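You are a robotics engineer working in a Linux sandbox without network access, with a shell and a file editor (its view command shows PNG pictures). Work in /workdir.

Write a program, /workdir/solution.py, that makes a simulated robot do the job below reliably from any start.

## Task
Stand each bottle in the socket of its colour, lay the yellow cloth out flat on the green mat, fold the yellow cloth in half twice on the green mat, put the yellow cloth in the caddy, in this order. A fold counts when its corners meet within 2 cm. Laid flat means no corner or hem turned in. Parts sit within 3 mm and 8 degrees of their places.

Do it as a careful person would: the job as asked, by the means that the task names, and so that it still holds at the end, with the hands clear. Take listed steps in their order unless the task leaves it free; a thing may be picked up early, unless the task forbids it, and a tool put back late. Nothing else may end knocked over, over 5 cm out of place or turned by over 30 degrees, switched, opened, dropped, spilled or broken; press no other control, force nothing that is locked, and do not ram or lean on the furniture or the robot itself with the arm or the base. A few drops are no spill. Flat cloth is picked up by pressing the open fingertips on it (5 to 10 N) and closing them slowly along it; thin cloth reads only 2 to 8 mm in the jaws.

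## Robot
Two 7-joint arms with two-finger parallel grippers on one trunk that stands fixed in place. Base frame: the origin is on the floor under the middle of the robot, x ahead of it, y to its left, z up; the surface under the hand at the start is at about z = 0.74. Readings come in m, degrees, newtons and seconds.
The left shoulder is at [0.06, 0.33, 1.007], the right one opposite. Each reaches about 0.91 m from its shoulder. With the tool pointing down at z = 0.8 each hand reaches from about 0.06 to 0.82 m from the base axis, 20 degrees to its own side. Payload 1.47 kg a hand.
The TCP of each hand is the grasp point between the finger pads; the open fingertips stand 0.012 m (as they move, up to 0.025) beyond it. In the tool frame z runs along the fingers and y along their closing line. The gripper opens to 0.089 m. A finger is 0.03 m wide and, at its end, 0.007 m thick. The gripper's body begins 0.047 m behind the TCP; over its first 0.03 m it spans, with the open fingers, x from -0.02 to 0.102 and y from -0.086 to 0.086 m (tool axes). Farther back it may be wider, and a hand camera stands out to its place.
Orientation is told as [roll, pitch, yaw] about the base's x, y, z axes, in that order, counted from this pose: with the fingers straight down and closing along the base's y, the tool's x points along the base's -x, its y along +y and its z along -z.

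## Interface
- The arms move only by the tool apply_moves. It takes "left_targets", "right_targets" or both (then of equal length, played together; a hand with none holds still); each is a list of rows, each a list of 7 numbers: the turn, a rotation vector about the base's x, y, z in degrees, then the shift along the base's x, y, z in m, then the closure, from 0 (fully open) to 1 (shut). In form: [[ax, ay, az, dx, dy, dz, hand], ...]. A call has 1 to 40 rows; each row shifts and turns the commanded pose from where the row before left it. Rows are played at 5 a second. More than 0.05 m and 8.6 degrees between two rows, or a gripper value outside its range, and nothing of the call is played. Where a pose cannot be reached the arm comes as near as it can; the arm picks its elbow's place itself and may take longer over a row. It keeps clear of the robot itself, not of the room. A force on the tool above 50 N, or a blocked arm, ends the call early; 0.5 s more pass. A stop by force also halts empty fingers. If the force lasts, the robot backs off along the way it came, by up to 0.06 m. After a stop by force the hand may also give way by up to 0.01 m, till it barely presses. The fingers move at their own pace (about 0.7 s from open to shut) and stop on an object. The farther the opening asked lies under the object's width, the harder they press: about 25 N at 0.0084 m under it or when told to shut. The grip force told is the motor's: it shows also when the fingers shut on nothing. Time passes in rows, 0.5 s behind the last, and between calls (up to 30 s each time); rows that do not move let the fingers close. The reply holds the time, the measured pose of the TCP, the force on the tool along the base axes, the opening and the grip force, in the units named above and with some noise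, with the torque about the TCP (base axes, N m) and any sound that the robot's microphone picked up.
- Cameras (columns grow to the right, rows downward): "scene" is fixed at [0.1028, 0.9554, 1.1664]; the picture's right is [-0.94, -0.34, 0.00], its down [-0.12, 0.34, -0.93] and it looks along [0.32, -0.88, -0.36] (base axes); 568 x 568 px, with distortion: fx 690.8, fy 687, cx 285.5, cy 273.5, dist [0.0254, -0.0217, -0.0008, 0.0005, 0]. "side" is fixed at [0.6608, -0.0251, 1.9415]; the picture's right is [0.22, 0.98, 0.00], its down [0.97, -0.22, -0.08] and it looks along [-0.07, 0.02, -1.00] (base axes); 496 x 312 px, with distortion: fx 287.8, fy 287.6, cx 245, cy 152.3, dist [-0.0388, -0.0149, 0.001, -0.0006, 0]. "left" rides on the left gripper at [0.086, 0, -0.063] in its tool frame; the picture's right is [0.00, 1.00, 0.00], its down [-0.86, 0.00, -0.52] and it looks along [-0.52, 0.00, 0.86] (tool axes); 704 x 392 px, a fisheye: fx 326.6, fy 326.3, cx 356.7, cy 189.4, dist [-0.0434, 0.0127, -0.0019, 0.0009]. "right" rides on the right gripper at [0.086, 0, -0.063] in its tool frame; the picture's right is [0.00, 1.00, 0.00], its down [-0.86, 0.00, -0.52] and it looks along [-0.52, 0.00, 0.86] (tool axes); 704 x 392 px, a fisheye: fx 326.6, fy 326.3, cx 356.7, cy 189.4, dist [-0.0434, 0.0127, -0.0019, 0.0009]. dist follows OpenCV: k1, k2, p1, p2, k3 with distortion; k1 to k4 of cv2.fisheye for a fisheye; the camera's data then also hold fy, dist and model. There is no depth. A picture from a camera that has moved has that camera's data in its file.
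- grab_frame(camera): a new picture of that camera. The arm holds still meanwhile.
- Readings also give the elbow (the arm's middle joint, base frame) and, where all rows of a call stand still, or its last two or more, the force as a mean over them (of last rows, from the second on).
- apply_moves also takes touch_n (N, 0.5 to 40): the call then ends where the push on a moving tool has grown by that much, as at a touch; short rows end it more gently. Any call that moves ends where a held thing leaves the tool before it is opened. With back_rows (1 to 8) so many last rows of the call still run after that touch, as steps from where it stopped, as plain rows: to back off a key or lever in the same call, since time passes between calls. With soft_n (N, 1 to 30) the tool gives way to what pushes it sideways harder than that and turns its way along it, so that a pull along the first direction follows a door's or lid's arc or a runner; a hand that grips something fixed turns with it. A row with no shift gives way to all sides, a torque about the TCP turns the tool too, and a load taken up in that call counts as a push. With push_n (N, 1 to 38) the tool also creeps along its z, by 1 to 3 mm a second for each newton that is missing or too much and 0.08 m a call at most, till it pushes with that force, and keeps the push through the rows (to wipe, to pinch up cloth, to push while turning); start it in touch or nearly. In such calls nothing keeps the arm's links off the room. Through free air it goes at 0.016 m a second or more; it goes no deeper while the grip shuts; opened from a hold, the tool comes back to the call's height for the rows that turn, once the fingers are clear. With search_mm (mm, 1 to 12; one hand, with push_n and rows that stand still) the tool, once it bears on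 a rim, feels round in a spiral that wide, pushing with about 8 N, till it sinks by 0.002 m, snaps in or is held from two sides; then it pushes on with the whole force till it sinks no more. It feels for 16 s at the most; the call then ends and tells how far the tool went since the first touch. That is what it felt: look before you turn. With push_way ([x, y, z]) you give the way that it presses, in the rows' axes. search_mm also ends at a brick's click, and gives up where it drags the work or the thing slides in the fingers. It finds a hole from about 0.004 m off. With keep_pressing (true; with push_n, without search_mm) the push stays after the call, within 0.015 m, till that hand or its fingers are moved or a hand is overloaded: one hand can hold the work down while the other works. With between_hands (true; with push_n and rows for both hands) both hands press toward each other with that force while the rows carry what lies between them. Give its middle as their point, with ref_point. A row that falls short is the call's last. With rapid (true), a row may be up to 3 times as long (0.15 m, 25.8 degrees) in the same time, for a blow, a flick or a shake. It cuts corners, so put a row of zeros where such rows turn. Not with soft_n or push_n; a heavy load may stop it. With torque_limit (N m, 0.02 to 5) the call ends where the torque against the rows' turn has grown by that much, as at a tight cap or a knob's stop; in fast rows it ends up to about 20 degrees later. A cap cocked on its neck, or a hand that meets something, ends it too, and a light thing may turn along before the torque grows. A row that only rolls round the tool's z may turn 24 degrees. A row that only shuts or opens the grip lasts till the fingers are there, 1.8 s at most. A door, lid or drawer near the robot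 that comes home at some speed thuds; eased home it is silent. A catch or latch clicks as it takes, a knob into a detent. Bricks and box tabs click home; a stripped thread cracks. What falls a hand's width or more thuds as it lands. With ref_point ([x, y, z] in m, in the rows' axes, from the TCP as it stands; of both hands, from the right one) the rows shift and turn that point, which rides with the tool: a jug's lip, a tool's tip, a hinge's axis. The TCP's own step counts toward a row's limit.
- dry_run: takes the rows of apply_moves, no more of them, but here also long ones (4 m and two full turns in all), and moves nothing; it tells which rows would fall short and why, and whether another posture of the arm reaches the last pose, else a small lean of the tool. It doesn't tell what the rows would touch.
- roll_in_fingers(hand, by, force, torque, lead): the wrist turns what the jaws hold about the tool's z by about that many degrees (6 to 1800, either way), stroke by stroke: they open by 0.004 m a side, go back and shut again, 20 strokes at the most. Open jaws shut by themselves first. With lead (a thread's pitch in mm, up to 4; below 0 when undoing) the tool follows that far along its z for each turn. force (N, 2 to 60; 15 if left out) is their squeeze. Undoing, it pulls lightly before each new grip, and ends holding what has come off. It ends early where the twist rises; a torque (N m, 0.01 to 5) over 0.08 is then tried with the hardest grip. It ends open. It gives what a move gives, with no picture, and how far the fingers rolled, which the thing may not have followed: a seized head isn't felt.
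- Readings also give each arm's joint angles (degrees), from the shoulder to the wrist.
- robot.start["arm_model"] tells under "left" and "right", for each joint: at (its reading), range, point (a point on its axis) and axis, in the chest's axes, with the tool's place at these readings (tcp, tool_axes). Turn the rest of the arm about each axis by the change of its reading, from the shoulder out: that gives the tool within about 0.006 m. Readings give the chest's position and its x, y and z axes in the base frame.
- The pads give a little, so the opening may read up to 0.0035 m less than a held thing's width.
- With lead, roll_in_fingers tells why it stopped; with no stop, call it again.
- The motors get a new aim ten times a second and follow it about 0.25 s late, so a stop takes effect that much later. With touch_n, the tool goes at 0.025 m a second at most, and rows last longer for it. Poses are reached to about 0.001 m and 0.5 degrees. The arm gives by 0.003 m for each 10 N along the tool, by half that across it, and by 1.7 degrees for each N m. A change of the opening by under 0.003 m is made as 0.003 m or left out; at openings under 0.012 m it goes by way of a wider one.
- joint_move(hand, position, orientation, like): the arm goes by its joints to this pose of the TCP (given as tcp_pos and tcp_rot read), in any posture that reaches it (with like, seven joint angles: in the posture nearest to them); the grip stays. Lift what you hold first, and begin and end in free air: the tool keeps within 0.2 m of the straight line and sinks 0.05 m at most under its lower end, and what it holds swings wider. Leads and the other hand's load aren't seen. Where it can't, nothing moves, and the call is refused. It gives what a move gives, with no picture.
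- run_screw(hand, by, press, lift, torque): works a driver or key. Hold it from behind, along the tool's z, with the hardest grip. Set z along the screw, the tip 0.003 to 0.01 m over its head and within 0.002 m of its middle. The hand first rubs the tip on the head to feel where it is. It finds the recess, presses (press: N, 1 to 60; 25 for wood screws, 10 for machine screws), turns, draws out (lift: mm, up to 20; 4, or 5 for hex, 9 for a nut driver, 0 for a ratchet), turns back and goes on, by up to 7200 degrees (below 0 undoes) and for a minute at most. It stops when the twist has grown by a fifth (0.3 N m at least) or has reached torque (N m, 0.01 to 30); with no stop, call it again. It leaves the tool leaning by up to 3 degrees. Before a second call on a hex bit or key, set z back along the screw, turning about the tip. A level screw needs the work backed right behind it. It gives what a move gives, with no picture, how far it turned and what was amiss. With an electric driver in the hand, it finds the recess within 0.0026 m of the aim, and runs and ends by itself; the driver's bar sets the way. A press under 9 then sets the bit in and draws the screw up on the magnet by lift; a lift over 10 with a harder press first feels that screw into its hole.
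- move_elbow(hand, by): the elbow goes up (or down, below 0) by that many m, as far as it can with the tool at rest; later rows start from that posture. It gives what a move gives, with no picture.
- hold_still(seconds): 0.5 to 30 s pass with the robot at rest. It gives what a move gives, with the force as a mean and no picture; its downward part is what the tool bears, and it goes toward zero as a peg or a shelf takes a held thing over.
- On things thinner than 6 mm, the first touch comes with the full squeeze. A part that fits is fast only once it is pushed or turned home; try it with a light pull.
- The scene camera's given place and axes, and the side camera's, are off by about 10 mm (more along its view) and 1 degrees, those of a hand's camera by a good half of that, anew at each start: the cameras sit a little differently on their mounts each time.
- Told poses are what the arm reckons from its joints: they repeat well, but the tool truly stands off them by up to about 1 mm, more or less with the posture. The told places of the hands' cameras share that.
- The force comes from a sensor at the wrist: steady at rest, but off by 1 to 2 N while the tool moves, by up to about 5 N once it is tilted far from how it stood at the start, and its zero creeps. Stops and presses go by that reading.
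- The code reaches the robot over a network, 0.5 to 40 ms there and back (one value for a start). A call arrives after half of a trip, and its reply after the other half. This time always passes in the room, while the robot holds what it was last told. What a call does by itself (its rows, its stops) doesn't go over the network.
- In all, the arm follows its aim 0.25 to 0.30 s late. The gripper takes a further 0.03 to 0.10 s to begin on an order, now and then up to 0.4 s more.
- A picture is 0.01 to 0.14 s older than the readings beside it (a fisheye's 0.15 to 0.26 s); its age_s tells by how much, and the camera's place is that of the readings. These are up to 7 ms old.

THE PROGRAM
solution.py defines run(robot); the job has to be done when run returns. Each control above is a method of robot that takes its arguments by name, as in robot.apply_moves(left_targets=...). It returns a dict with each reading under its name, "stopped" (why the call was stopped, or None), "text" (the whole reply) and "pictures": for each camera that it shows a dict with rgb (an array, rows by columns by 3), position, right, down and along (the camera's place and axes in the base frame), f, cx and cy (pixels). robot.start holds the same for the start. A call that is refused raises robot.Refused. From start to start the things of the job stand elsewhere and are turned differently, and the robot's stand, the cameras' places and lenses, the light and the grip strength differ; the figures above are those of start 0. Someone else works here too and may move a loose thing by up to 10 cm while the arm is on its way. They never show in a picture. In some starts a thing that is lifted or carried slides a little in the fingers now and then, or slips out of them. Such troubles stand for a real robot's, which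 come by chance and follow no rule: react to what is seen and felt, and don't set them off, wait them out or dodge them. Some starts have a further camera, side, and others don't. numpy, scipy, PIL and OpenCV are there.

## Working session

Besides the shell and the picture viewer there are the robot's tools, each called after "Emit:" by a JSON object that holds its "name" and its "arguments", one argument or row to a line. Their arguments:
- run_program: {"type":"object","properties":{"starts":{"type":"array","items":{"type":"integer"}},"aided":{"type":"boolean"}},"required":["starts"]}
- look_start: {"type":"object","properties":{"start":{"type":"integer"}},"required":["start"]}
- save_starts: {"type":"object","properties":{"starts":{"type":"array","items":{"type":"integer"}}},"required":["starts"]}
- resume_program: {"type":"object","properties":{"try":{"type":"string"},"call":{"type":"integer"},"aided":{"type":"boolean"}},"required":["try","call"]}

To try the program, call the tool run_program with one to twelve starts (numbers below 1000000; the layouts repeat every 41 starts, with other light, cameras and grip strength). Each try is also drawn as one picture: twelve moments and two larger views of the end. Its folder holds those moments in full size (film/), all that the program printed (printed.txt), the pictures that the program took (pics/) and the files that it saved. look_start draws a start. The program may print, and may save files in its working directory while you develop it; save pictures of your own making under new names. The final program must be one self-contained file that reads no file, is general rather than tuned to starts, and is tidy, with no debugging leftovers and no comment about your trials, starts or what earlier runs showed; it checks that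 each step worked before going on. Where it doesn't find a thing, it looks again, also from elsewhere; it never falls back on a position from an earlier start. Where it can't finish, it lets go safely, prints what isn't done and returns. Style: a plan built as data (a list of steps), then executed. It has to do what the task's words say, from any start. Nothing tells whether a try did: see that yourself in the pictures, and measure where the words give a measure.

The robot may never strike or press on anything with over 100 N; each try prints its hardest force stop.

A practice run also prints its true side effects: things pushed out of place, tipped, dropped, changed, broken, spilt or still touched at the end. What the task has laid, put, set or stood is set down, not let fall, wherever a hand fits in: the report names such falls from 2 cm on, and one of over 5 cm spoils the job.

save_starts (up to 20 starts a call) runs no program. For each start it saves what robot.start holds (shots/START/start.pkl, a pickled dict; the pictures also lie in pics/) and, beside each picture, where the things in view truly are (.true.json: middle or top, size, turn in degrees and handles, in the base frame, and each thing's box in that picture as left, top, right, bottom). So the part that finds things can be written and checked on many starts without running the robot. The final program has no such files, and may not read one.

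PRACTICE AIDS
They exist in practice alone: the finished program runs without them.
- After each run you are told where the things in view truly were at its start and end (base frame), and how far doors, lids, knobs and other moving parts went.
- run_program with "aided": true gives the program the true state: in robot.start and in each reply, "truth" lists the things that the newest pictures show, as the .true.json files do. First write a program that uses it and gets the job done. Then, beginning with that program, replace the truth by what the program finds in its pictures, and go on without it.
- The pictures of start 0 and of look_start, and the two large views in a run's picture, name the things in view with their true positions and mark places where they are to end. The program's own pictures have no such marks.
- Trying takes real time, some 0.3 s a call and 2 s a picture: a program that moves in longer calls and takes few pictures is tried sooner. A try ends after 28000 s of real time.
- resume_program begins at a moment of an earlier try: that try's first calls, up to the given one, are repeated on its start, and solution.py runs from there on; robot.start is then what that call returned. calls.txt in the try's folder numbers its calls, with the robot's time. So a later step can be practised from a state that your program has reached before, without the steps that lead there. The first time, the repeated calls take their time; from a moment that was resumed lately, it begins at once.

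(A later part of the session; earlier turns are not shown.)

```bash
cd /workdir; cat dev/src/60_fold.py dev/src/70_plan.py; cat dev/dbg.py dev/rep.py dev/u7.py
```

```text
# ---------------------------------------------------------------- folding the cloth

# The way of the fingertips that pulls two hanging halves onto the mat together: distance, height, lean.
LAY = ((0.0, 0.175, 10), (0.055, 0.145, 15), (0.13, 0.08, 25), (0.185, 0.035, 35), (0.225, 0.016, 40))


def midline(cloth):
    """The middles of the right and the left side of the cloth's box."""
    box = cloth.box()
    middles = (box + np.roll(box, 1, axis=0)) / 2
    right = np.argmin(middles[:, 1])
    return middles[right], middles[right - 2]


def leave_fold(job, hands, gap, back):
    """Opens with the lower finger staying where it is, and draws the fingers out from the fold."""
    arms, ways = job.arms, {}
    for hand in hands:
        pose = arms.pose(hand)
        rising = pose.axes[:, 1] * np.sign(pose.axes[2, 1])
        ways[hand] = pose.shifted(rising * gap / 2, gap=gap)
    arms.play({h: [[0, 0, 0, *(p.tip - arms.pose(h).tip) / 2, gap]] * 2 for h, p in ways.items()})
    arms.go({h: [reachable(h, p.shifted(back + rise * UP)) for rise in (0.005, 0.08)] for h, p in ways.items()}, step=0.03)


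def fold_first(job):
    """Lifts the cloth by both ends of its midline and pulls the two halves onto the mat together."""
    arms, near, points = job.arms, job.mat[0][0], obstacles(job)
    right, left = midline(job.cloth)
    way = unit(left - right)
    pinch(job, {"left": pinch_pose("left", left - 0.025 * way, bearing(way), 0.05, points),
                "right": pinch_pose("right", right + 0.025 * way, bearing(way) - 180, 0.05, points)})
    span = norm(arms.pose("left").tip[:2] - arms.pose("right").tip[:2]) - 0.002
    yaws = {h: 90.0 * SIDE[h] for h in HANDS}
    carry(job, [between_hands(yaws, *(left + right) / 2, span, LAY[0][1])], step=0.025)
    job.aim = vec(near + 0.15, lane(job))
    carry(job, [between_hands(yaws, near + x, lane(job), span, height, lean=lean) for x, height, lean in LAY], step=0.025)
    leave_fold(job, HANDS, 0.024, vec(0.035, 0, 0))


def fold_second(job):
    """Lifts the strip by its middle and pulls its halves onto the mat together."""
    right, left = midline(job.cloth)
    job.rest("right")
    pose = pinch_pose("left", (left + right) / 2, bearing(left - right) + 90, 0.055, obstacles(job))
    pinch(job, {"left": pose})
    carry(job, [{"left": pose.shifted(LAY[0][1] * UP)}], step=0.02)
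    start = vec(job.mat[0][0] + 0.125, job.mat[1][1] - 0.04 - LAY[-1][0])
    job.aim = start + (0, 0.15)
    carry(job, [{"left": Pose(at(start + (0, y), height), 180.0, vec(0, -lean))} for y, height, lean in LAY], step=0.02)
    leave_fold(job, ["left"], 0.03, vec(0, 0.035, 0))


def folded_once(job):
    return on_mat(job) and job.cloth.fits(CLOTH / 2, CLOTH, 0.012, np.array([0.012, 0.012, 0.018, 0.018]), 0.012)


def folded_twice(job):
    return on_mat(job) and job.cloth.fits(CLOTH / 2, CLOTH / 2, 0.012, 0.016, 0.014)


# ---------------------------------------------------------------- into the caddy

def scoop(job):
    """Slides the lower finger under the last fold, shuts the upper one on it and lifts."""
    arms, hand, box = job.arms, "left", job.cloth.box()
    middles = (box + np.roll(box, 1, axis=0)) / 2
    k = np.argmax(middles[:, 1])
    out = unit(across(box[k - 1] - box[k]))
    hold = Pose(vec(0, 0, 0), bearing(out) + 90, -40 * out)
    rising = hold.axes[:, 1] * np.sign(hold.axes[2, 1])

    def lower_finger(beyond, height, gap):
        return replace(hold, tip=at(middles[k] + beyond * out, height) + rising * gap / 2, gap=gap)

    job.rest("right")
    arms.travel({hand: [above(hand, lower_finger(0.025, 0, 0.035)), lower_finger(0.025, 0.03, 0.035), lower_finger(0.018, 0.007, 0.035)]})
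    arms.go({hand: lower_finger(-0.018, 0.005, 0.035)}, step=0.008)
    arms.go({hand: replace(lower_finger(-0.024, 0.009, 0.004), gap=0.0)}, step=0.004)
    carry(job, [{hand: replace(hold, tip=at(middles[k] - back * out, height), lean=-lean * out)}
                for back, height, lean in ((0.05, 0.06, 25), (0.10, 0.19, 0))], step=0.02)


def plan_entry(job, hand):
    """The way of the hand that sweeps the hanging cloth into the tray over a free wall."""
    points, options = bottle_points(job.bottles), []
    for wall in FREE_WALLS:
        edge, way = in_caddy(job.caddy, wall), -turned(unit(wall), job.caddy[2])
        depth = norm(wall) + 0.058
        for yaw in bearing(way) + 90 + np.arange(-720, 721, 180):
            for lean in (20, 10, 0, -10, -20):
                stations = ((-0.025, 0.155, 0), (0.02, 0.125, 10), (0.09, 0.065, 20), (depth - 0.025, 0.035, (20 + lean) / 2), (depth, 0.024, lean))
                poses = [reachable(hand, Pose(at(edge + d * way, height), yaw, -tilt * way, 0.0)) for d, height, tilt in stations]
                room = min(clearance(replace(p, gap=0.02), points) for p in poses)
                if room > 0.006 and all(yaw_fits(hand, p) for p in poses):
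                    cost = (0.01 * norm(poses[-1].lean + 20 * way) + 0.001 * abs(yaw - 180) - 10 * min(room, 0.015)
                            - 10 * norm(wall) - min(p.tip[1] for p in poses))
                    options.append((cost, poses))
    if not options:
        raise Trouble("the hand can't get into the tray")
    return min(options, key=lambda o: o[0])[1]


def stow(job):
    arms, hand = job.arms, "left"
    poses = plan_entry(job, hand)
    scoop(job)
    job.aim = job.caddy[:2]
    carry(job, [{hand: p} for p in (above(hand, arms.pose(hand), 0.30), above(hand, poses[0], 0.30), poses[0])], step=0.03)
    carry(job, [{hand: p} for p in poses[1:]], step=0.015)
    arms.set_gap([hand], 0.02, rest=1)
    arms.go({hand: [replace(above(hand, poses[-1], h), gap=0.02) for h in (0.06, 0.2)]}, step=0.015)


def stowed(job):
    inside = abs(turned(job.cloth.outline - job.caddy[:2], -job.caddy[2])) < TRAY + 0.004
    return bottles_stand(job) and job.cloth.whole and inside.all()


# ---------------------------------------------------------------- the plan

@dataclass(frozen=True)
class Step:
    name: str
    do: Callable                            # one try at it
    done: Callable                          # whether it has worked, by what was last seen
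    tries: int


PLAN = (
    Step("stand each bottle in its socket", stand_bottle, bottles_stand, 20),
    Step("make room for the cloth", make_room, has_room, 5),
    Step("lay the cloth out flat", flatten, lies_flat, 20),
    Step("fold the cloth in half", fold_first, folded_once, 6),
    Step("fold the cloth in half again", fold_second, folded_twice, 5),
    Step("put the caddy back in its place", put_caddy_back, caddy_is_back, 5),
    Step("put the cloth in the caddy", stow, stowed, 4),
)


def let_go_safely(job, failures):
    """Sets down what the hands hold and takes them up."""
    arms = job.arms
    last = next((h for h in HANDS if arms.holds(h)), "left")
    for hand in (OTHER[last], last):
        pose = arms.pose(hand)
        with suppress(*failures):
            if hand == last and arms.holds(hand):
                if arms.gap(hand) > 0.018:
                    arms.go({hand: replace(pose, tip=at(pose.tip, RIM))}, step=0.005, touch_n=4)
                elif pose.tip[2] > TABLE + 0.04:
                    job.rest(OTHER[hand])
                    drape(job, hand)
        with suppress(*failures):
            if arms.asked_gap[hand] == 0:
                arms.set_gap([hand], min(arms.gap(hand) + 0.02, OPEN), rest=1)
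            job.rise(hand)


def look_over(job, failures):
    """Looks for what is not known, and at the cloth once the bottles stand. Tells whether all was found."""
    for _ in range(4):
        try:
            if len(job.bottles) < len(BOTTLES):
                survey(job)
            if bottles_stand(job):
                job.look_at_cloth()
            return True
        except failures as trouble:
            print(f"Looking again: {trouble}")
            let_go_safely(job, failures)
    return False


def next_step(job, index):
    """Goes on past the steps that have worked, or back to one whose result is gone."""
    if not bottles_stand(job):
        return 0
    while index < len(PLAN) and PLAN[index].done(job):
        index += 1
    while 0 < index < len(PLAN) and not PLAN[index - 1].done(job):
        index -= 1
    return index


def run(robot):
    job, failures = Job(robot), (Trouble, robot.Refused)
    index, tries = 0, Counter()
    while look_over(job, failures):
        index = next_step(job, index)
        if index == len(PLAN) or tries[index] == PLAN[index].tries:
            break
        tries[index] += 1
        try:
            PLAN[index].do(job)
        except failures as trouble:
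            print(f"Trouble at '{PLAN[index].name}': {trouble}")
            let_go_safely(job, failures)
    for step in PLAN[index:]:
        print(f"Not done: {step.name}")


# ---- development logging (not part of the final program)
import time as _time, pickle as _pickle
_play, _look = Arms.play, Arms.look
_T0 = _time.time()
def _log_play(self, rows, **options):
    t = _time.time(); guess = {}
    for h, r in rows.items():
        q = self.angles(h); tcp, ax = self.chain[h].solve(q)[:2]
        for row in r:
            tcp = tcp + row[3:6]; ax = Rotation.from_rotvec(row[:3], degrees=True).as_matrix() @ ax; q = self.chain[h].track(q, tcp, ax)
        guess[h] = self.chain[h].solve(q)[3][1][1:].round(2)
    try:
        _play(self, rows, **options)
    finally:
        L = self.reply
        x = [l[:100] for l in L['text'].split('\n') if not any(l.startswith(k) for k in ('time_s', 'left_', 'right_', 'chest', 'stops so', 'hardest press', 'left joints allow', 'right joints allow')) and 'as was asked' not in l]
        if VERBOSE or x:
            print('   . n%d t%.1f r%.0f' % (len(next(iter(rows.values()))), L['time_s'], _time.time() - t),
                  *['%s%s y%.0f l%s F%s g%.1f b%s p%s' % (h[0], self.pose(h).tip.round(4).tolist(), self.pose(h).yaw, self.pose(h).lean.round().tolist(), L[h + '_force'], L[h + '_finger_gap'] * 1000, self.chain[h].solve(self.angles(h))[3][1][1:].round(2), guess[h]) for h in rows],
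                  'TOUCH' if self.touched else '', *x)
def _log_look(self, hand):
    r = self.robot.grab_frame(camera=hand)
    self.truth = r.get('truth')
    self.count = getattr(self, 'count', 0) + 1
    v = View(r['pictures'][hand], self.mount[hand]); v.truth = self.truth; v.number = self.count
    if SAVE:
        _pickle.dump(dict(picture=r['pictures'][hand], hand=hand, mount=self.mount[hand].copy(), truth=self.truth, t=self.reply['time_s'],
                          state={k: x for k, x in self.reply.items() if k not in ('pictures', 'truth')}), open('v%03d.pkl' % self.count, 'wb'))
    return v
_tuck = Arms.tuck
def _log_tuck(self, hand, way):
    q = self.angles(hand); t = _time.time(); t0 = self.reply['time_s']
    n = _tuck(self, hand, way)
    if VERBOSE and self.reply['time_s'] != t0:
        print('   . tuck', hand, q.round().tolist(), self.angles(hand).round().tolist(), self.chain[hand].solve(self.angles(hand))[3].round(2).tolist(), 't%.1f r%.0f' % (self.reply['time_s'], _time.time() - t), self.reply['stopped'] or '')
    return n
Arms.tuck = _log_tuck
Arms.play, Arms.look = _log_play, _log_look
VERBOSE, SAVE = True, True
def true_thing(truth, name):
    if isinstance(truth, dict): truth = truth.get('things', truth)
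    return next((t for t in truth or [] if t['name'] == name), None)
def spy(arms, cam='scene'):
    r = arms.robot.grab_frame(camera=cam)
    c = true_thing(r.get('truth'), 'yellow cloth')
    if c: print('   CLOTH', c['own_corners'], c['lies_open'], c['top_z'])
    return c

import sys as _sys
class _Quiet:
    """sends everything to log.txt; only lines that start with # are printed"""
    def __init__(self): self.f = open('log.txt', 'w'); self.out = _sys.stdout; self.line = ''
    def write(self, s):
        self.f.write(s); self.f.flush(); self.line += s
        while '\n' in self.line:
            l, self.line = self.line.split('\n', 1)
            if l.startswith(('#', 'Not done')): self.out.write(l + '\n'); self.out.flush()
    def flush(self): pass
_sys.stdout = _Quiet()
np.set_printoptions(suppress=True, precision=4, linewidth=200)
def revive(robot, run):
    """a Job with the mounts and caddy of an earlier run"""
    import glob, re
    job = Job(robot)
    for f in sorted(glob.glob('/workdir/runs/%s/v*.pkl' % run))[8:]:
        d = _pickle.load(open(f, 'rb')); job.arms.mount[d['hand']][:] = d['mount']
    return job
def which(robot, runs):
    """the earlier run that this resumed one continues"""
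    import os
    s = os.getcwd().split('start')[-1]
    return next(r for r in runs if r.endswith('start' + s))
# ---- reports for development
import os as _os
START=int(_os.getcwd().split('start')[-1]); VAR=START//41
NAMES={'blue':'bike wash bottle','green':'wet lube bottle','orange':'chain cleaner bottle','white':'dry lube bottle','purple':'frame polish bottle','red':'tyre sealant bottle'}
_lac=Job.look_at_cloth; LAST=['start']
def _rep(job):
    n0=getattr(job.arms,'count',0)
    _lac(job); c=job.cloth; t=true_thing(job.arms.truth,'yellow cloth')
    o='# look %d%s %s A%.2f'%(job.arms.count,'+'*((job.arms.count-n0)//2-1),LAST[0],c.area/CLOTH**2)
    if c.area>0.9*CLOTH**2 or LAST[0][:4] in('fold','stow','put_'): o+=' box %s f%d'%(' '.join('%d'%round(x*1000) for x in c.sides()),round(c.flaw()*1000))
    if t:
        k=np.array(t['own_corners']); P=[(i,j) for i in range(4) for j in range(i)]
        d=np.sort([norm(k[i]-k[j]) for i,j in P]); e=np.sort([norm((k[i]-k[j])[:2]) for i,j in P]); I=lambda v:' '.join('%d'%round(x*1000) for x in v)
        o+=' |%.2f z %s'%(t['lies_open'],I(k[:,2]-0.74))
        if LAST[0]=='fold_first': o+=' d %s'%I(d[:2])
        elif LAST[0] in('fold_second','stow','put_caddy_back'): o+=' d %s xy %s'%(I(d[-1:]),I(e[-1:]))
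        elif t['lies_open']>0.9: o+=' d %s'%I(d[[0,1,4,5]])
    print(o+' t%d'%job.arms.reply['time_s'])
Job.look_at_cloth=_rep
def _named(f):
    def g(job,*a):
        LAST[0]=f.__name__; print('==',f.__name__,'call?',job.arms.reply['time_s'])
        try: return f(job,*a)
        except Trouble as e: print('# TROUBLE',f.__name__,str(e)[:70],'t%d'%job.arms.reply['time_s']); raise
    g.__name__=f.__name__; return g
_spread=spread
def spread(job,g):
    LAST[0]='spread'; t=true_thing(job.arms.truth,'yellow cloth')
    if t:
        k=np.array(t['own_corners'])[:,:2]; LAST[0]+='(%s)'%','.join('%d'%np.argmin(norm(k-c.place))+('' if norm(k-c.place).min()<0.012 else '?') for c in g.corners)
    _spread(job,g)
draw_back=_named(draw_back); iron=_named(iron); shake_out=_named(shake_out)
_survey=survey
def survey(job):
    try: _survey(job)
    except Trouble as e: print('# TROUBLE survey',e,[b.name for b in job.bottles]); raise
def replan(): 
    global PLAN
    PLAN=tuple(replace(s,do=_named(globals()[s.do.__name__]),done=globals()[s.done.__name__]) for s in PLAN)
_run=run
def run(robot):
    replan(); _run(robot); print('# real %.0f'%(_time.time()-_T0))
# cloth only: the bottles stay where they are
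def bottles_stand(job): return len(job.bottles)==6
def has_room(job): return True
PLAN=tuple(replace(s,tries=n) for s,n in zip(PLAN,(0,0,7,1,1)))
CORNER_DEPTH=(0.016,0.024,0.032)[VAR%3]
```

```bash
cd /workdir; cat dev/src/20_caddy.py dev/src/40_bottles.py dev/src/45_room.py
```

```text
# ---------------------------------------------------------------- seeing the caddy and the bottles

FLOOR = 0.004                               # the caddy's floor, above the table
RIM = 0.031                                 # the top of the sockets and of the tray's wall
TRAY = vec(0.105, 0.116)                    # half the tray's inside; the caddy's axes start at its middle
CADDY_BOX = (vec(-0.109, -0.192), vec(0.181, 0.120))


@dataclass(frozen=True)
class Bottle:
    name: str
    hue: float
    radius: float
    height: float                           # of its cap's top
    nozzle: float
    socket: tuple                           # in the caddy's axes

    @property
    def shoulder(self):
        return self.height - 0.0225

    @property
    def top(self):
        return self.height + self.nozzle

    @property
    def profile(self):
        """Circles (height, radius) that make up its shape."""
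        return np.array([*((z, self.radius) for z in np.linspace(0.001, self.shoulder, 16)),
                         (self.shoulder + 0.0055, 0.87 * self.radius),
                         *((self.height - z, 0.011) for z in (0.0115, 0.008, 0.004, 0.0))])


BOTTLES = (
    Bottle("red", 4, 0.021, 0.097, 0.017, (-0.0497, -0.154)),
    Bottle("purple", 276, 0.018, 0.101, 0.0, (0.0503, -0.154)),
    Bottle("white", None, 0.0155, 0.093, 0.017, (0.1453, -0.1534)),
    Bottle("blue", 219, 0.0225, 0.118, 0.0, (0.145, 0.0846)),
    Bottle("orange", 24, 0.020, 0.108, 0.0, (0.1452, -0.0694)),
    Bottle("green", 132, 0.0155, 0.093, 0.017, (0.1452, 0.0086)),
)
SOCKET_PLAY, SOCKET_WALL = 0.0017, 0.0033


def in_caddy(caddy, local):
    """Base-frame places of points given in the axes of the caddy (x, y, yaw)."""
    return caddy[:2] + turned(local, caddy[2])


def caddy_corners(caddy):
    (x0, y0), (x1, y1) = CADDY_BOX
    return in_caddy(caddy, np.array([(x0, y0), (x1, y0), (x1, y1), (x0, y1)]))


def circles(base, axis, profile, count=40):
    """Points on circles round an axis, and their outward directions."""
    first = unit(np.cross(axis, vec(0.3, 1, 0.01)))
    around = heading(np.arange(count) * 360.0 / count) @ np.array([first, np.cross(axis, first)])
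    points = base + profile[:, :1, None] * axis + profile[:, 1:, None] * around
    return points.reshape(-1, 3), np.tile(around, (len(profile), 1))


def depth_in_discs(view, points, base, axis, profile):
    """How far inside each circle the line of sight to each point passes."""
    rays = points - view.place
    reach = ((base - view.place) @ axis + profile[:, 0]) / (rays @ axis)[:, None]
    crossings = view.place + reach[..., None] * rays[:, None]
    return profile[:, 1] - norm(crossings - base - profile[:, :1] * axis)


def outline(view, base, profile, axis=UP):
    """Points on the outline of a turned shape as the view sees it, and their outward directions."""
    points, outward = circles(base, axis, profile)
    free = depth_in_discs(view, points, base, axis, profile).max(axis=1) < 0.0001
    return points[free], outward[free]


def socket_outline(view, base, bottle):
    """The outline of a socket and of the floor seen through it."""
    inner = bottle.radius + SOCKET_PLAY
    points, outward = outline(view, base, np.array([(z, inner + SOCKET_WALL) for z in np.linspace(0, RIM - FLOOR, 6)]))
    bore = np.array([(0, inner), (RIM - FLOOR, inner)])
    edge, away = circles(base, UP, bore)
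    open_ = depth_in_discs(view, edge, base, UP, bore).min(axis=1) > -0.0001
    return np.vstack([points, edge[open_]]), np.vstack([outward, -away[open_]])


def measure_edges(view, hue, points, outward, reach):
    """Finds where the colour ends near each point. Gives which were found, their pixels and normals."""
    pixels = view.project(points)
    tangent = np.cross(outward, UP)
    normals = unit(across(view.project(points + 0.001 * tangent) - pixels))
    normals *= np.sign(((view.project(points + 0.001 * outward) - pixels) * normals).sum(axis=1))[:, None]
    steps = np.arange(-reach - 2, reach + 2.1, 0.5)
    line = pixels[:, None] + steps[:, None] * normals[:, None]
    rgb = sample(view.rgb, line)
    if hue is None:
        strength = rgb.min(axis=2)
    else:
        tint = cv2.cvtColor(np.float32([[[hue, 1, 1]]]), cv2.COLOR_HSV2RGB)[0, 0]
        strength = rgb @ unit(tint - tint.mean())
    drop = strength[:, :-4] - strength[:, 4:]
    own = sample(view.colour(hue), line)
    best = np.argmax(drop * np.exp(-0.5 * (steps[2:-2] / reach) ** 2), axis=1).clip(2, drop.shape[1] - 3)
    rows = np.arange(len(best))
    before, middle, after = (drop[rows, best + k] for k in (-1, 0, 1))
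    bend = np.maximum(2 * middle - before - after, 1e-6)
    offset = steps[best + 2] + 0.5 * np.clip(0.5 * (after - before) / bend, -1, 1)
    found = (middle > 10) & (own[rows, best - 1] > 0.4) & (own[rows, best + 6] < 0.5) & view.inside(pixels)
    return found, pixels + offset[:, None] * normals, normals


def spot_caddy(views):
    """The rough pose of the caddy, by its six rings, or None."""
    grid = Grid((0.15, -0.5), (1.0, 0.6), 0.003)
    pixels = [v.project(at(grid.xy, RIM)) for v in views]
    maps = []
    for bottle in BOTTLES:
        r = bottle.radius + SOCKET_PLAY
        scores = []
        for view, px in zip(views, pixels):
            own = sample(view.colour(bottle.hue), px)
            scores.append(grid.ring_mean(own, r - 0.002, r + 0.004) - 0.5 * grid.ring_mean(own, 0, 0.5 * r)
                          - grid.ring_mean(own, r + 0.012, r + 0.020))
        maps.append(ndimage.gaussian_filter(ndimage.maximum_filter(np.max(scores, axis=0).clip(0), 5), 1.5))
    best = (0.0, None)
    for yaw in range(0, 360, 3):
        total = sum(np.roll(m, np.round(-turned(b.socket, yaw) / grid.cell).astype(int), (0, 1))
                    for m, b in zip(maps, BOTTLES))
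        xy, score = grid.peak(total)
        if score > best[0]:
            best = (score, vec(*xy, yaw))
    return best[1]


def fit_caddy(views, caddy, mounts=(), reaches=(9, 4, 2.5)):
    """Refines the caddy's pose, and these camera mounts with it. Gives the pose and the count of edges that agree."""
    def unpack(x):
        for k, mount in enumerate(mounts):
            mount[:] = x[4 + 6 * k:10 + 6 * k]
        return x[:3]

    def misfit(x):
        pose = unpack(x)
        parts = [((view.project(at(in_caddy(pose, local[:, :2]), local[:, 2:])) - pixels) * normals).sum(axis=1) + x[3]
                 for view, local, pixels, normals in edges]
        return np.concatenate([*parts, (x - start)[:4] / vec(0.02, 0.02, 5, 1), x[4:] / spread])

    spread = np.tile([0.009] * 3 + [0.005] * 3, len(mounts))
    x = start = np.concatenate([caddy, [0.0], *mounts])
    for reach in reaches:
        edges = []
        for view in views:
            rows = []
            for bottle in BOTTLES:
                points, outward = socket_outline(view, at(in_caddy(x[:3], bottle.socket), FLOOR), bottle)
                found, pixels, normals = measure_edges(view, bottle.hue, points, outward, reach)
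                local = np.column_stack([turned(points[:, :2] - x[:2], -x[2]), points[:, 2] - TABLE])
                rows.append(np.hstack([local, pixels, normals])[found])
            edges.append((view, *np.split(np.vstack(rows), [3, 5], axis=1)))
        fit = least_squares(misfit, x, loss="cauchy", f_scale=reach / 4, x_scale="jac")
        x = fit.x
        unpack(x)
    return x[:3], int((abs(fit.fun[:-len(x)]) < 1).sum())


def fit_place(views, hue, shape, xy, reaches=(9, 4, 2.5)):
    """Refines the place of a thing whose outline shape(view, xy) gives. Also gives the share that agrees."""
    def misfit(x):
        parts = [((view.project(points + vec(*x[:2], 0)) - pixels) * normals).sum(axis=1) + x[2]
                 for view, points, pixels, normals in edges]
        return np.concatenate([*parts, x / vec(0.01, 0.01, 0.1)])

    for reach in reaches:
        edges, expected = [], 0
        for view in views:
            points, outward = shape(view, xy)
            found, pixels, normals = measure_edges(view, hue, points, outward, reach)
            edges.append((view, points[found], pixels[found], normals[found]))
            expected += view.inside(pixels).sum()
        fit = least_squares(misfit, np.zeros(3), loss="cauchy", f_scale=reach / 4, x_scale="jac")
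        xy = xy + fit.x[:2]
    return xy, (abs(fit.fun[:-3]) < 1.5).sum() / max(expected, 12)


def fit_bottle(views, bottle, xy):
    """The place of a standing bottle, by the part of it above the label."""
    def shape(view, xy):
        points, outward = outline(view, at(xy, FLOOR), bottle.profile)
        upper = points[:, 2] > TABLE + FLOOR + bottle.shoulder - (0.035 if bottle.hue is None else 0.008)
        return points[upper], outward[upper]

    return fit_place(views, bottle.hue, shape, xy)


def find_bottles(views, near, within):
    """The places of the standing bottles that these views show within that distance of a point."""
    grid = Grid(np.asarray(near) - within, np.asarray(near) + within, 0.003)
    taken = [np.zeros(v.hue.shape, np.uint8) for v in views]
    places = {}
    for bottle in sorted(BOTTLES, key=lambda b: b.hue is None):
        score, r = 0, bottle.radius
        for view, mask in zip(views, taken):
            own = view.colour(bottle.hue) * (mask == 0 if bottle.hue is None else 1)
            shoulder = sample(own, view.project(at(grid.xy, FLOOR + bottle.shoulder + 0.004)))
            cap = sample(own, view.project(at(grid.xy, FLOOR + bottle.height)))
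            score = score + (grid.ring_mean(shoulder, 0, 0.85 * r) * grid.ring_mean(cap, 0, 0.009)
                             - grid.ring_mean(shoulder, r + 0.004, r + 0.011)).clip(0)
        tries = []
        for _ in range(3):
            xy, value = grid.peak(score)
            if value > 0.15:
                tries.append(fit_bottle(views, bottle, xy))
            score = score * (norm(grid.xy - xy) > 0.015)
        xy, share = max(tries, key=lambda t: t[1], default=(None, 0))
        if share > 0.35:
            places[bottle] = xy
            for view, mask in zip(views, taken):
                shape = view.project(circles(at(xy, FLOOR), UP, bottle.profile + (0, 0.002))[0])
                cv2.fillConvexPoly(mask, cv2.convexHull(np.int32(shape)), 1)
    return {b: places[b] for b in BOTTLES if b in places}


# ---------------------------------------------------------------- the bottles

LOW_CARRY, HIGH_CARRY = 0.035, 0.135        # lifts that clear the caddy's rim, and the other bottles


def bottle_points(places, without=None):
    """Points all over these bottles."""
    shapes = [circles(at(xy, FLOOR), UP, np.vstack([b.profile[1::2], (b.top, 0.002)]), 12)[0]
              for b, xy in places.items() if b != without]
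    return np.vstack([np.zeros((0, 3)), *shapes])


@dataclass
class Hold:
    """A hand round an upright bottle at xy, leaning about its closing line."""
    bottle: Bottle
    xy: np.ndarray
    yaw: float
    lean: float

    def pose(self, lift=0.0, shut=False):
        pose = Pose(vec(0, 0, 0), self.yaw, self.lean * heading(self.yaw), 0.0 if shut else 2 * self.bottle.radius + 0.016)
        return replace(pose, tip=at(self.xy, max(FLOOR + self.bottle.top - 0.040, 0.068) + lift) + TIP * pose.axes[:, 2])

    def toward(self, other, t):
        return replace(self, xy=self.xy + t * (other.xy - self.xy), yaw=self.yaw + t * (other.yaw - self.yaw))


def plan_carry(job, bottle, lift):
    """The hand and its holds at the bottle and at the socket that leave the most room, or None."""
    source, target = job.bottles[bottle], in_caddy(job.caddy, bottle.socket)
    others = bottle_points(job.bottles, bottle)
    if lift < HIGH_CARRY and any(to_segment(xy, source, target) < b.radius + bottle.radius + 0.008
                                 for b, xy in job.bottles.items() if b != bottle):
        return None
    options = []
    for hand in HANDS:
        astray = max(abs(y - np.clip(y, *OWN_SIDE[hand])) for y in (source[1], target[1]))
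        for lean in (0, -12, 12, -24, 24):
            ends = []
            for xy in (source, target):
                holds = [Hold(bottle, xy, yaw * SIDE[hand], lean) for yaw in range(0, 360, 15)]
                holds = [h for h in holds if yaw_fits(hand, h.pose(), 50) and slack(hand, h.pose(lift)) > 0.004]
                ends.append([(min(clearance(h.pose(), others), 0.012), h) for h in holds])
            options += [(min(a, b) + 0.1 * (a + b) - 2e-5 * abs(p.yaw - q.yaw) - 2e-4 * abs(lean) - 0.2 * astray
                         - 1e-5 * abs(p.yaw - easy_yaw(hand, source)), hand, p, q)
                        for a, p in ends[0] for b, q in ends[1] if min(a, b) > 0.002]
    for _, hand, grasp, seat in sorted(options, key=lambda o: -o[0])[:40]:
        way = (replace(grasp.toward(seat, t).pose(lift), gap=2 * bottle.radius) for t in np.linspace(0, 1, 10))
        if all(clearance(pose, others) > 0.004 for pose in way):
            return hand, grasp, seat, lift
    return None


def seated(job, bottle):
    return bottle in job.bottles and norm(job.bottles[bottle] - in_caddy(job.caddy, bottle.socket)) < 0.005


def grips(arms, hand, bottle):
    return abs(arms.gap(hand) - 2 * bottle.radius) < 0.004


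def take_bottle(job, hand, grasp, way):
    """Looks at the bottle once more from over it and grips it. Gives the hold."""
    arms, bottle = job.arms, grasp.bottle
    job.rest(OTHER[hand])
    job.rise(hand, height=HOVER)
    arms.travel({hand: above(hand, grasp.pose())}, rest=2)
    xy, share = fit_bottle([arms.look(hand)], bottle, job.bottles.pop(bottle))
    if share < 0.35 or norm(xy - grasp.xy) > 0.006:
        raise Trouble(f"the {bottle.name} bottle is not where it was")
    grasp = replace(grasp, xy=xy)
    arms.tuck(hand, [grasp.pose(), *way])
    arms.go({hand: [above(hand, grasp.pose(), HOVER - 0.015), grasp.pose(0.04), grasp.pose()]}, step=0.01, touch_n=5)
    if arms.touched:
        raise Trouble(f"the hand met something at the {bottle.name} bottle")
    arms.set_gap([hand], 0.0)
    if not grips(arms, hand, bottle):
        raise Trouble(f"the fingers missed the {bottle.name} bottle")
    return grasp


def leave_bottle(job, hand, hold):
    """Opens, rises and looks where the bottle stands."""
    arms, pose = job.arms, replace(job.arms.pose(hand), gap=hold.pose().gap)
    arms.set_gap([hand], pose.gap, rest=2)
    arms.go({hand: [pose.shifted(0.04 * UP), above(hand, pose, max(HOVER, pose.tip[2] - TABLE + 0.04))]}, step=0.02, rest=2)
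    xy, share = fit_bottle([arms.look(hand)], hold.bottle, hold.xy)
    if share > 0.35:
        job.bottles[hold.bottle] = xy


def carry_bottle(job, hand, grasp, seat, lift):
    """Takes the bottle over its socket, gently and feeling for it. Gives the share of the way that it came."""
    arms, way = job.arms, seat.xy - grasp.xy
    arms.go({hand: grasp.pose(lift, True)}, step=0.012)
    legs = int(max(norm(way) / 0.035, abs(seat.yaw - grasp.yaw) / 40)) + 1
    for leg in range(legs):
        if arms.touched or not grips(arms, hand, grasp.bottle):
            break
        arms.go({hand: grasp.toward(seat, (leg + 1) / legs).pose(lift, True)}, step=0.005, touch_n=2.5)
    return np.clip((arms.pose(hand).tcp[:2] - grasp.xy) @ way / (way @ way), 0, 1)


def stand_bottle(job):
    """Stands the bottle that is easiest to get at in its socket."""
    arms, waiting = job.arms, [b for b in job.bottles if not seated(job, b)]
    plans = (plan_carry(job, b, lift) for lift in (LOW_CARRY, HIGH_CARRY) for b in waiting)
    hand, grasp, seat, lift = next(filter(None, plans), (None,) * 4)
    if hand is None:
        raise Trouble("the hands can't get at any bottle")
    grasp = take_bottle(job, hand, grasp, [grasp.pose(lift), seat.pose(lift), seat.pose(), above(hand, seat.pose())])
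    share, length = carry_bottle(job, hand, grasp, seat, lift), norm(seat.xy - grasp.xy)
    if (1 - share) * length < 0.005:
        arms.go({hand: seat.pose(-0.004, True)}, step=0.004, touch_n=4)
        if arms.pose(hand).tip[2] > seat.pose(0.015).tip[2] and grips(arms, hand, seat.bottle):
            arms.play({hand: [[0] * 7] * 3}, push_n=8, push_way=[0, 0, -1], search_mm=6)
        leave_bottle(job, hand, seat)
        return
    room = TRAY - grasp.bottle.radius - 0.006
    share = max(share - 0.01 / length * arms.touched, 0)
    while share > 0 and (abs(turned(grasp.toward(seat, share).xy - job.caddy[:2], -job.caddy[2])) > room).any():
        share = max(share - 0.02, 0)
    spot = grasp.toward(seat, share)
    if arms.holds(hand):
        arms.go({hand: spot.pose(lift + 0.004, True)}, step=0.005)
        arms.go({hand: spot.pose(-0.004, True)}, step=0.004, touch_n=3)
    leave_bottle(job, hand, spot)
    raise Trouble(f"the {spot.bottle.name} bottle slid in the fingers")


def bottles_stand(job):
    return all(seated(job, bottle) for bottle in BOTTLES)


# ---------------------------------------------------------------- making room

FREE_WALLS = (vec(-0.107, 0.0), vec(0.0, 0.118))        # the middles of the tray's walls that no socket stands at
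CADDY_WEIGHT = vec(0.06, -0.05)                         # its centre of mass with the bottles in their sockets
LANE_WIDTH = CLOTH + 0.10


def wall_grips(job, way):
    """Hands and poses astride a wall of the tray, in line with the caddy's weight, the best first."""
    local = turned(way, -job.caddy[2])
    wall = max(FREE_WALLS, key=lambda w: abs(unit(w) @ local))
    normal = unit(wall)
    in_line = CADDY_WEIGHT + local * ((wall - CADDY_WEIGHT) @ normal) / (local @ normal)
    bottles, options = bottle_points(job.bottles), []
    for along in np.linspace(-0.07, 0.07, 15):
        spot = wall + along * across(normal)
        tip = at(in_caddy(job.caddy, spot), RIM - 0.015)
        near_cloth = job.cloth.covers(tip[:2] + 0.025 * heading(np.arange(0, 360, 30))).any()
        for hand in HANDS:
            for yaw in bearing(across(normal)) + job.caddy[2] + np.arange(-720, 720, 180):
                pose = Pose(tip, yaw, gap=0.022)
                ends = (pose, pose.shifted(np.append(way, 0)))
                if yaw_fits(hand, pose, 40) and all(slack(hand, p) > 0 for p in ends) and clearance(pose, bottles) > 0.006:
                    astray = max(abs(p.tip[1] - np.clip(p.tip[1], *OWN_SIDE[hand])) for p in ends)
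                    cost = norm(spot - in_line) + astray + 0.1 * near_cloth + 1e-4 * abs(yaw - easy_yaw(hand, tip))
                    options.append((cost, hand, pose))
    return [option[1:] for option in sorted(options, key=lambda o: o[0])]


def slide_caddy(job, way):
    """Takes the caddy by its wall, slides it that far and looks where it has come to."""
    arms, grips_found = job.arms, wall_grips(job, way)
    if not grips_found:
        raise Trouble("the hands can't get at the caddy's wall")
    hand, pose = grips_found[0]
    job.rest(OTHER[hand])
    job.rise(hand, height=HOVER)
    end = pose.shifted(np.append(way, 0))
    arms.tuck(hand, [above(hand, pose), pose, end])
    arms.go({hand: [above(hand, pose), pose.shifted(0.03 * UP)]})
    arms.go({hand: pose}, step=0.005, touch_n=4)
    if arms.touched:
        raise Trouble("the hand met something at the caddy's wall")
    arms.set_gap([hand], 0.0)
    job.bottles = {}
    arms.go({hand: replace(end, gap=0.0)}, step=0.006, rest=1)
    arms.set_gap([hand], pose.gap)
    arms.go({hand: [end.shifted(0.04 * UP), above(hand, end)]})
    caddy = job.caddy + np.append(way, 0)
    views = [job.look_from(hand, in_caddy(caddy, (0.04, -0.04)), yaw=yaw) for yaw in (150, 220)]
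    job.caddy, _ = fit_caddy(views, caddy)
    places = {bottle: fit_bottle(views, bottle, in_caddy(job.caddy, bottle.socket)) for bottle in BOTTLES}
    job.bottles = {bottle: xy for bottle, (xy, share) in places.items() if share > 0.35}


def room_wanted(job):
    """How far to the right the caddy has to go to leave the cloth a lane."""
    ys = caddy_corners(job.caddy)[:, 1]
    return min(ys.max() - (job.mat[1][1] - LANE_WIDTH), ys.min() - job.mat[0][1] + 0.003)


def make_room(job):
    slide_caddy(job, vec(0, -room_wanted(job)))


def has_room(job):
    return bottles_stand(job) and room_wanted(job) < 0.012


def put_caddy_back(job):
    slide_caddy(job, (job.home - job.caddy)[:2])


def caddy_is_back(job):
    return bottles_stand(job) and folded_twice(job) and norm((job.home - job.caddy)[:2]) < 0.015
```

```bash
cd /workdir; ls dev/src_v1; cat dev/src_v1/60_fold.py; cat dev/b7.py; cat dev/smoke.py; ls runs | tail -30; nproc
```

```text
10_core.py
20_caddy.py
25_cloth.py
30_job.py
40_bottles.py
45_room.py
50_spread.py
60_fold.py


# ---------------------------------------------------------------- folding the cloth

def midline(cloth):
    """The middles of the right and the left side of the cloth's box."""
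    box = cloth.box()
    middles = (box + np.roll(box, 1, axis=0)) / 2
    right = np.argmin(middles[:, 1])
    return middles[right], middles[right - 2]


def let_go(job, hands, gap, back):
    """Opens with the lower finger staying where it is, and draws the fingers out from the fold."""
    arms, ways = job.arms, {}
    for hand in hands:
        pose = arms.pose(hand)
        rising = pose.axes[:, 1] * np.sign(pose.axes[2, 1])
        ways[hand] = pose.shifted(rising * gap / 2, gap=gap)
    arms.play({h: [[0, 0, 0, *(p.tip - arms.pose(h).tip) / 2, gap]] * 2 for h, p in ways.items()})
    arms.go({h: [reachable(h, p.shifted(back + rise * UP)) for rise in (0.005, 0.08)] for h, p in ways.items()}, step=0.03)


DRAG = ((-0.05, 0.16, 0), (-0.05, 0.06, 0), (0.01, 0.04, 20), (0.07, 0.025, 35), (0.185, 0.016, 40))


def fold_first(job, cloth):
    """Lifts the cloth by both ends of its midline and pulls the two halves onto the table together."""
    arms, near, points = job.arms, job.mat[0][0], obstacles(job)
    right, left = midline(cloth)
    way = unit(left - right)
    poses = {"left": pinch_pose("left", left - 0.025 * way, bearing(way), 0.05, points),
             "right": pinch_pose("right", right + 0.025 * way, bearing(way) - 180, 0.05, points)}
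    if None in poses.values():
        raise Trouble("the hands can't reach the cloth's midline")
    pinch(job, poses)
    print("# fold1 gaps", arms.gap("left"), arms.gap("right"))
    span = norm(arms.pose("left").tip[:2] - arms.pose("right").tip[:2]) - 0.002
    yaws = {h: 90.0 * SIDE[h] for h in HANDS}
    carry(job, [between_hands(yaws, *cloth.middle, span, 0.16, 0, 0, 0)], step=0.025)
    carry(job, [between_hands(yaws, near + x, lane(job), span, height, 0, 0, lean) for x, height, lean in DRAG], step=0.025)
    let_go(job, HANDS, 0.024, vec(0.035, 0, 0))


def fold_second(job, cloth):
    """Lifts the strip by its middle, turns it and pulls its halves onto the table together."""
    arms, near, hand = job.arms, job.mat[0][0], "left"
    right, left = midline(cloth)
    job.rest("right")
    pose = pinch_pose(hand, (left + right) / 2, bearing(left - right) + 90, 0.055, obstacles(job))
    pinch(job, {hand: pose})
    print("# fold2 gap", arms.gap(hand))
    carry(job, [{hand: pose.shifted(0.17 * UP, gap=0.0)}], step=0.02)
    carry(job, [{hand: Pose(at((near + x, lane(job)), height), 90.0, vec(-lean, 0), 0.0)} for x, height, lean in DRAG], step=0.02)
    let_go(job, [hand], 0.03, vec(0.035, 0, 0))


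# ---------------------------------------------------------------- into the caddy

def scoop(job, cloth):
    """Slides the lower finger under the last fold and shuts the upper one on it."""
    arms, hand, box = job.arms, "left", cloth.box()
    middles = (box + np.roll(box, 1, axis=0)) / 2
    k = np.argmax(middles[:, 0])
    out = unit(across(box[k - 1] - box[k]))
    hold = Pose(vec(0, 0, 0), bearing(out) + 90, -40 * out)
    rising = hold.axes[:, 1] * np.sign(hold.axes[2, 1])

    def lower_finger(beyond, height, gap):
        return replace(hold, tip=at(middles[k] + beyond * out, height) + rising * gap / 2, gap=gap)

    job.rest("right")
    arms.travel({hand: [above(hand, lower_finger(0.025, 0, 0.035)), lower_finger(0.025, 0.03, 0.035), lower_finger(0.018, 0.007, 0.035)]})
    arms.go({hand: lower_finger(-0.018, 0.005, 0.035)}, step=0.008)
    arms.go({hand: replace(lower_finger(-0.024, 0.009, 0.004), gap=0.0)}, step=0.004)
    print("# scoop gap", arms.gap(hand))
    lifted = [replace(hold, tip=at(middles[k] - back * out, height), lean=-lean * out, gap=0.0)
              for back, height, lean in ((0.05, 0.06, 25), (0.10, 0.19, 0))]
    carry(job, [{hand: p} for p in lifted], step=0.02)


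def plan_entry(job, hand):
    """The way of the hand that sweeps the hanging cloth into the tray over a free wall."""
    points, options = bottle_points(job.bottles), []
    for wall in FREE_WALLS:
        edge, way = in_caddy(job.caddy, wall), -turned(unit(wall), job.caddy[2])
        depth = norm(wall) + 0.058
        for yaw in bearing(way) + 90 + np.arange(-720, 721, 180):
            for lean in (20, 10, 0, -10, -20):
                stations = ((-0.025, 0.155, 0), (0.02, 0.125, 10), (0.09, 0.065, 20), (depth - 0.025, 0.035, (20 + lean) / 2), (depth, 0.024, lean))
                poses = [reachable(hand, Pose(at(edge + d * way, height), yaw, -tilt * way, 0.0)) for d, height, tilt in stations]
                room = min(clearance(replace(p, gap=0.02), points) for p in poses)
                if room > 0.006 and all(yaw_fits(hand, p) for p in poses):
                    cost = (0.01 * norm(poses[-1].lean + 20 * way) + 0.001 * abs(yaw - 90) - 10 * min(room, 0.015)
                            - 10 * norm(wall) - min(p.tip[1] for p in poses))
                    options.append((cost, poses, way))
    return min(options, key=lambda o: o[0])[1:]


def stow(job, cloth):
    arms, hand = job.arms, "left"
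    poses, way = plan_entry(job, hand)
    print("# entry", way, poses[-1])
    scoop(job, cloth)
    spy(arms)
    over = [above(hand, p, 0.30) for p in (arms.pose(hand), poses[0])]
    carry(job, [{hand: p} for p in (*over, poses[0])], step=0.03)
    spy(arms)
    carry(job, [{hand: p} for p in poses[1:]], step=0.015)
    spy(arms)
    arms.set_gap([hand], 0.02, rest=1)
    arms.go({hand: [replace(above(hand, poses[-1], h), gap=0.02) for h in (0.06, 0.2)]}, step=0.015)
from off import *
ims=[]
for a in sys.argv[2:]:
  rr,_,which=a.partition(':')
  for r in sorted(glob.glob('/workdir/runs/%s'%rr)):
    vs,M=loadrun(r.split('/')[-1])
    for l in open(r+'/log.txt'):
        if l.startswith('# look'):
            n=int(l.split()[2].rstrip("+")); vv=vs[n-2:n]
            if which and str(n) not in which.split(',') and l.split()[3] not in which.split(','): continue
            c=Cloth(vv,mat_of(vs)); im=cloth_pic(vv,c,truth=tt(vv[0].truth,'yellow cloth'),box=c.area>0.09 or 'fold' in l,half=0.21,cell=0.0014)
            cv2.putText(im,r.split('start')[1]+':%d '%n+l.split()[3],(30,16),0,0.5,(0,255,255)); ims.append(im)
mont(ims,'m1.png',int(sys.argv[1]))
# smoke.py RUN [n]: runs solution.py on the stand-in with that run's pictures, until they are used up
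import os,sys,runpy,traceback
from mock import *
rr=sys.argv[1]; r=Mock(); r.frames=[pickle.load(open(f,'rb')) for f in sorted(glob.glob('/workdir/runs/%s/v*.pkl'%rr))]
if len(sys.argv)>2: r.frames=r.frames[:8]+[r.frames[int(n)+k] for n in sys.argv[2].split(',') for k in (-2,-1)]
os.makedirs('/tmp/smoke_start'+rr.split('start')[1],exist_ok=True); os.chdir('/tmp/smoke_start'+rr.split('start')[1])
try: runpy.run_path('/workdir/solution.py')['run'](r)
except IndexError as e:
    if 'pop from empty' not in str(e): traceback.print_exc()
print('# smoke: calls',r.calls,'tucks',r.tucks,'out %.2f'%r.out)
040_start34
040_start9
041_start1
041_start19
042_start1
042_start19
042_start2
042_start3
042_start34
042_start42
042_start60
042_start75
043_start1
043_start101
043_start19
043_start3
043_start42
043_start44
043_start60
043_start83
043_start85
044_start1
044_start101
044_start19
044_start3
044_start42
044_start44
044_start60
044_start83
044_start85
2
```

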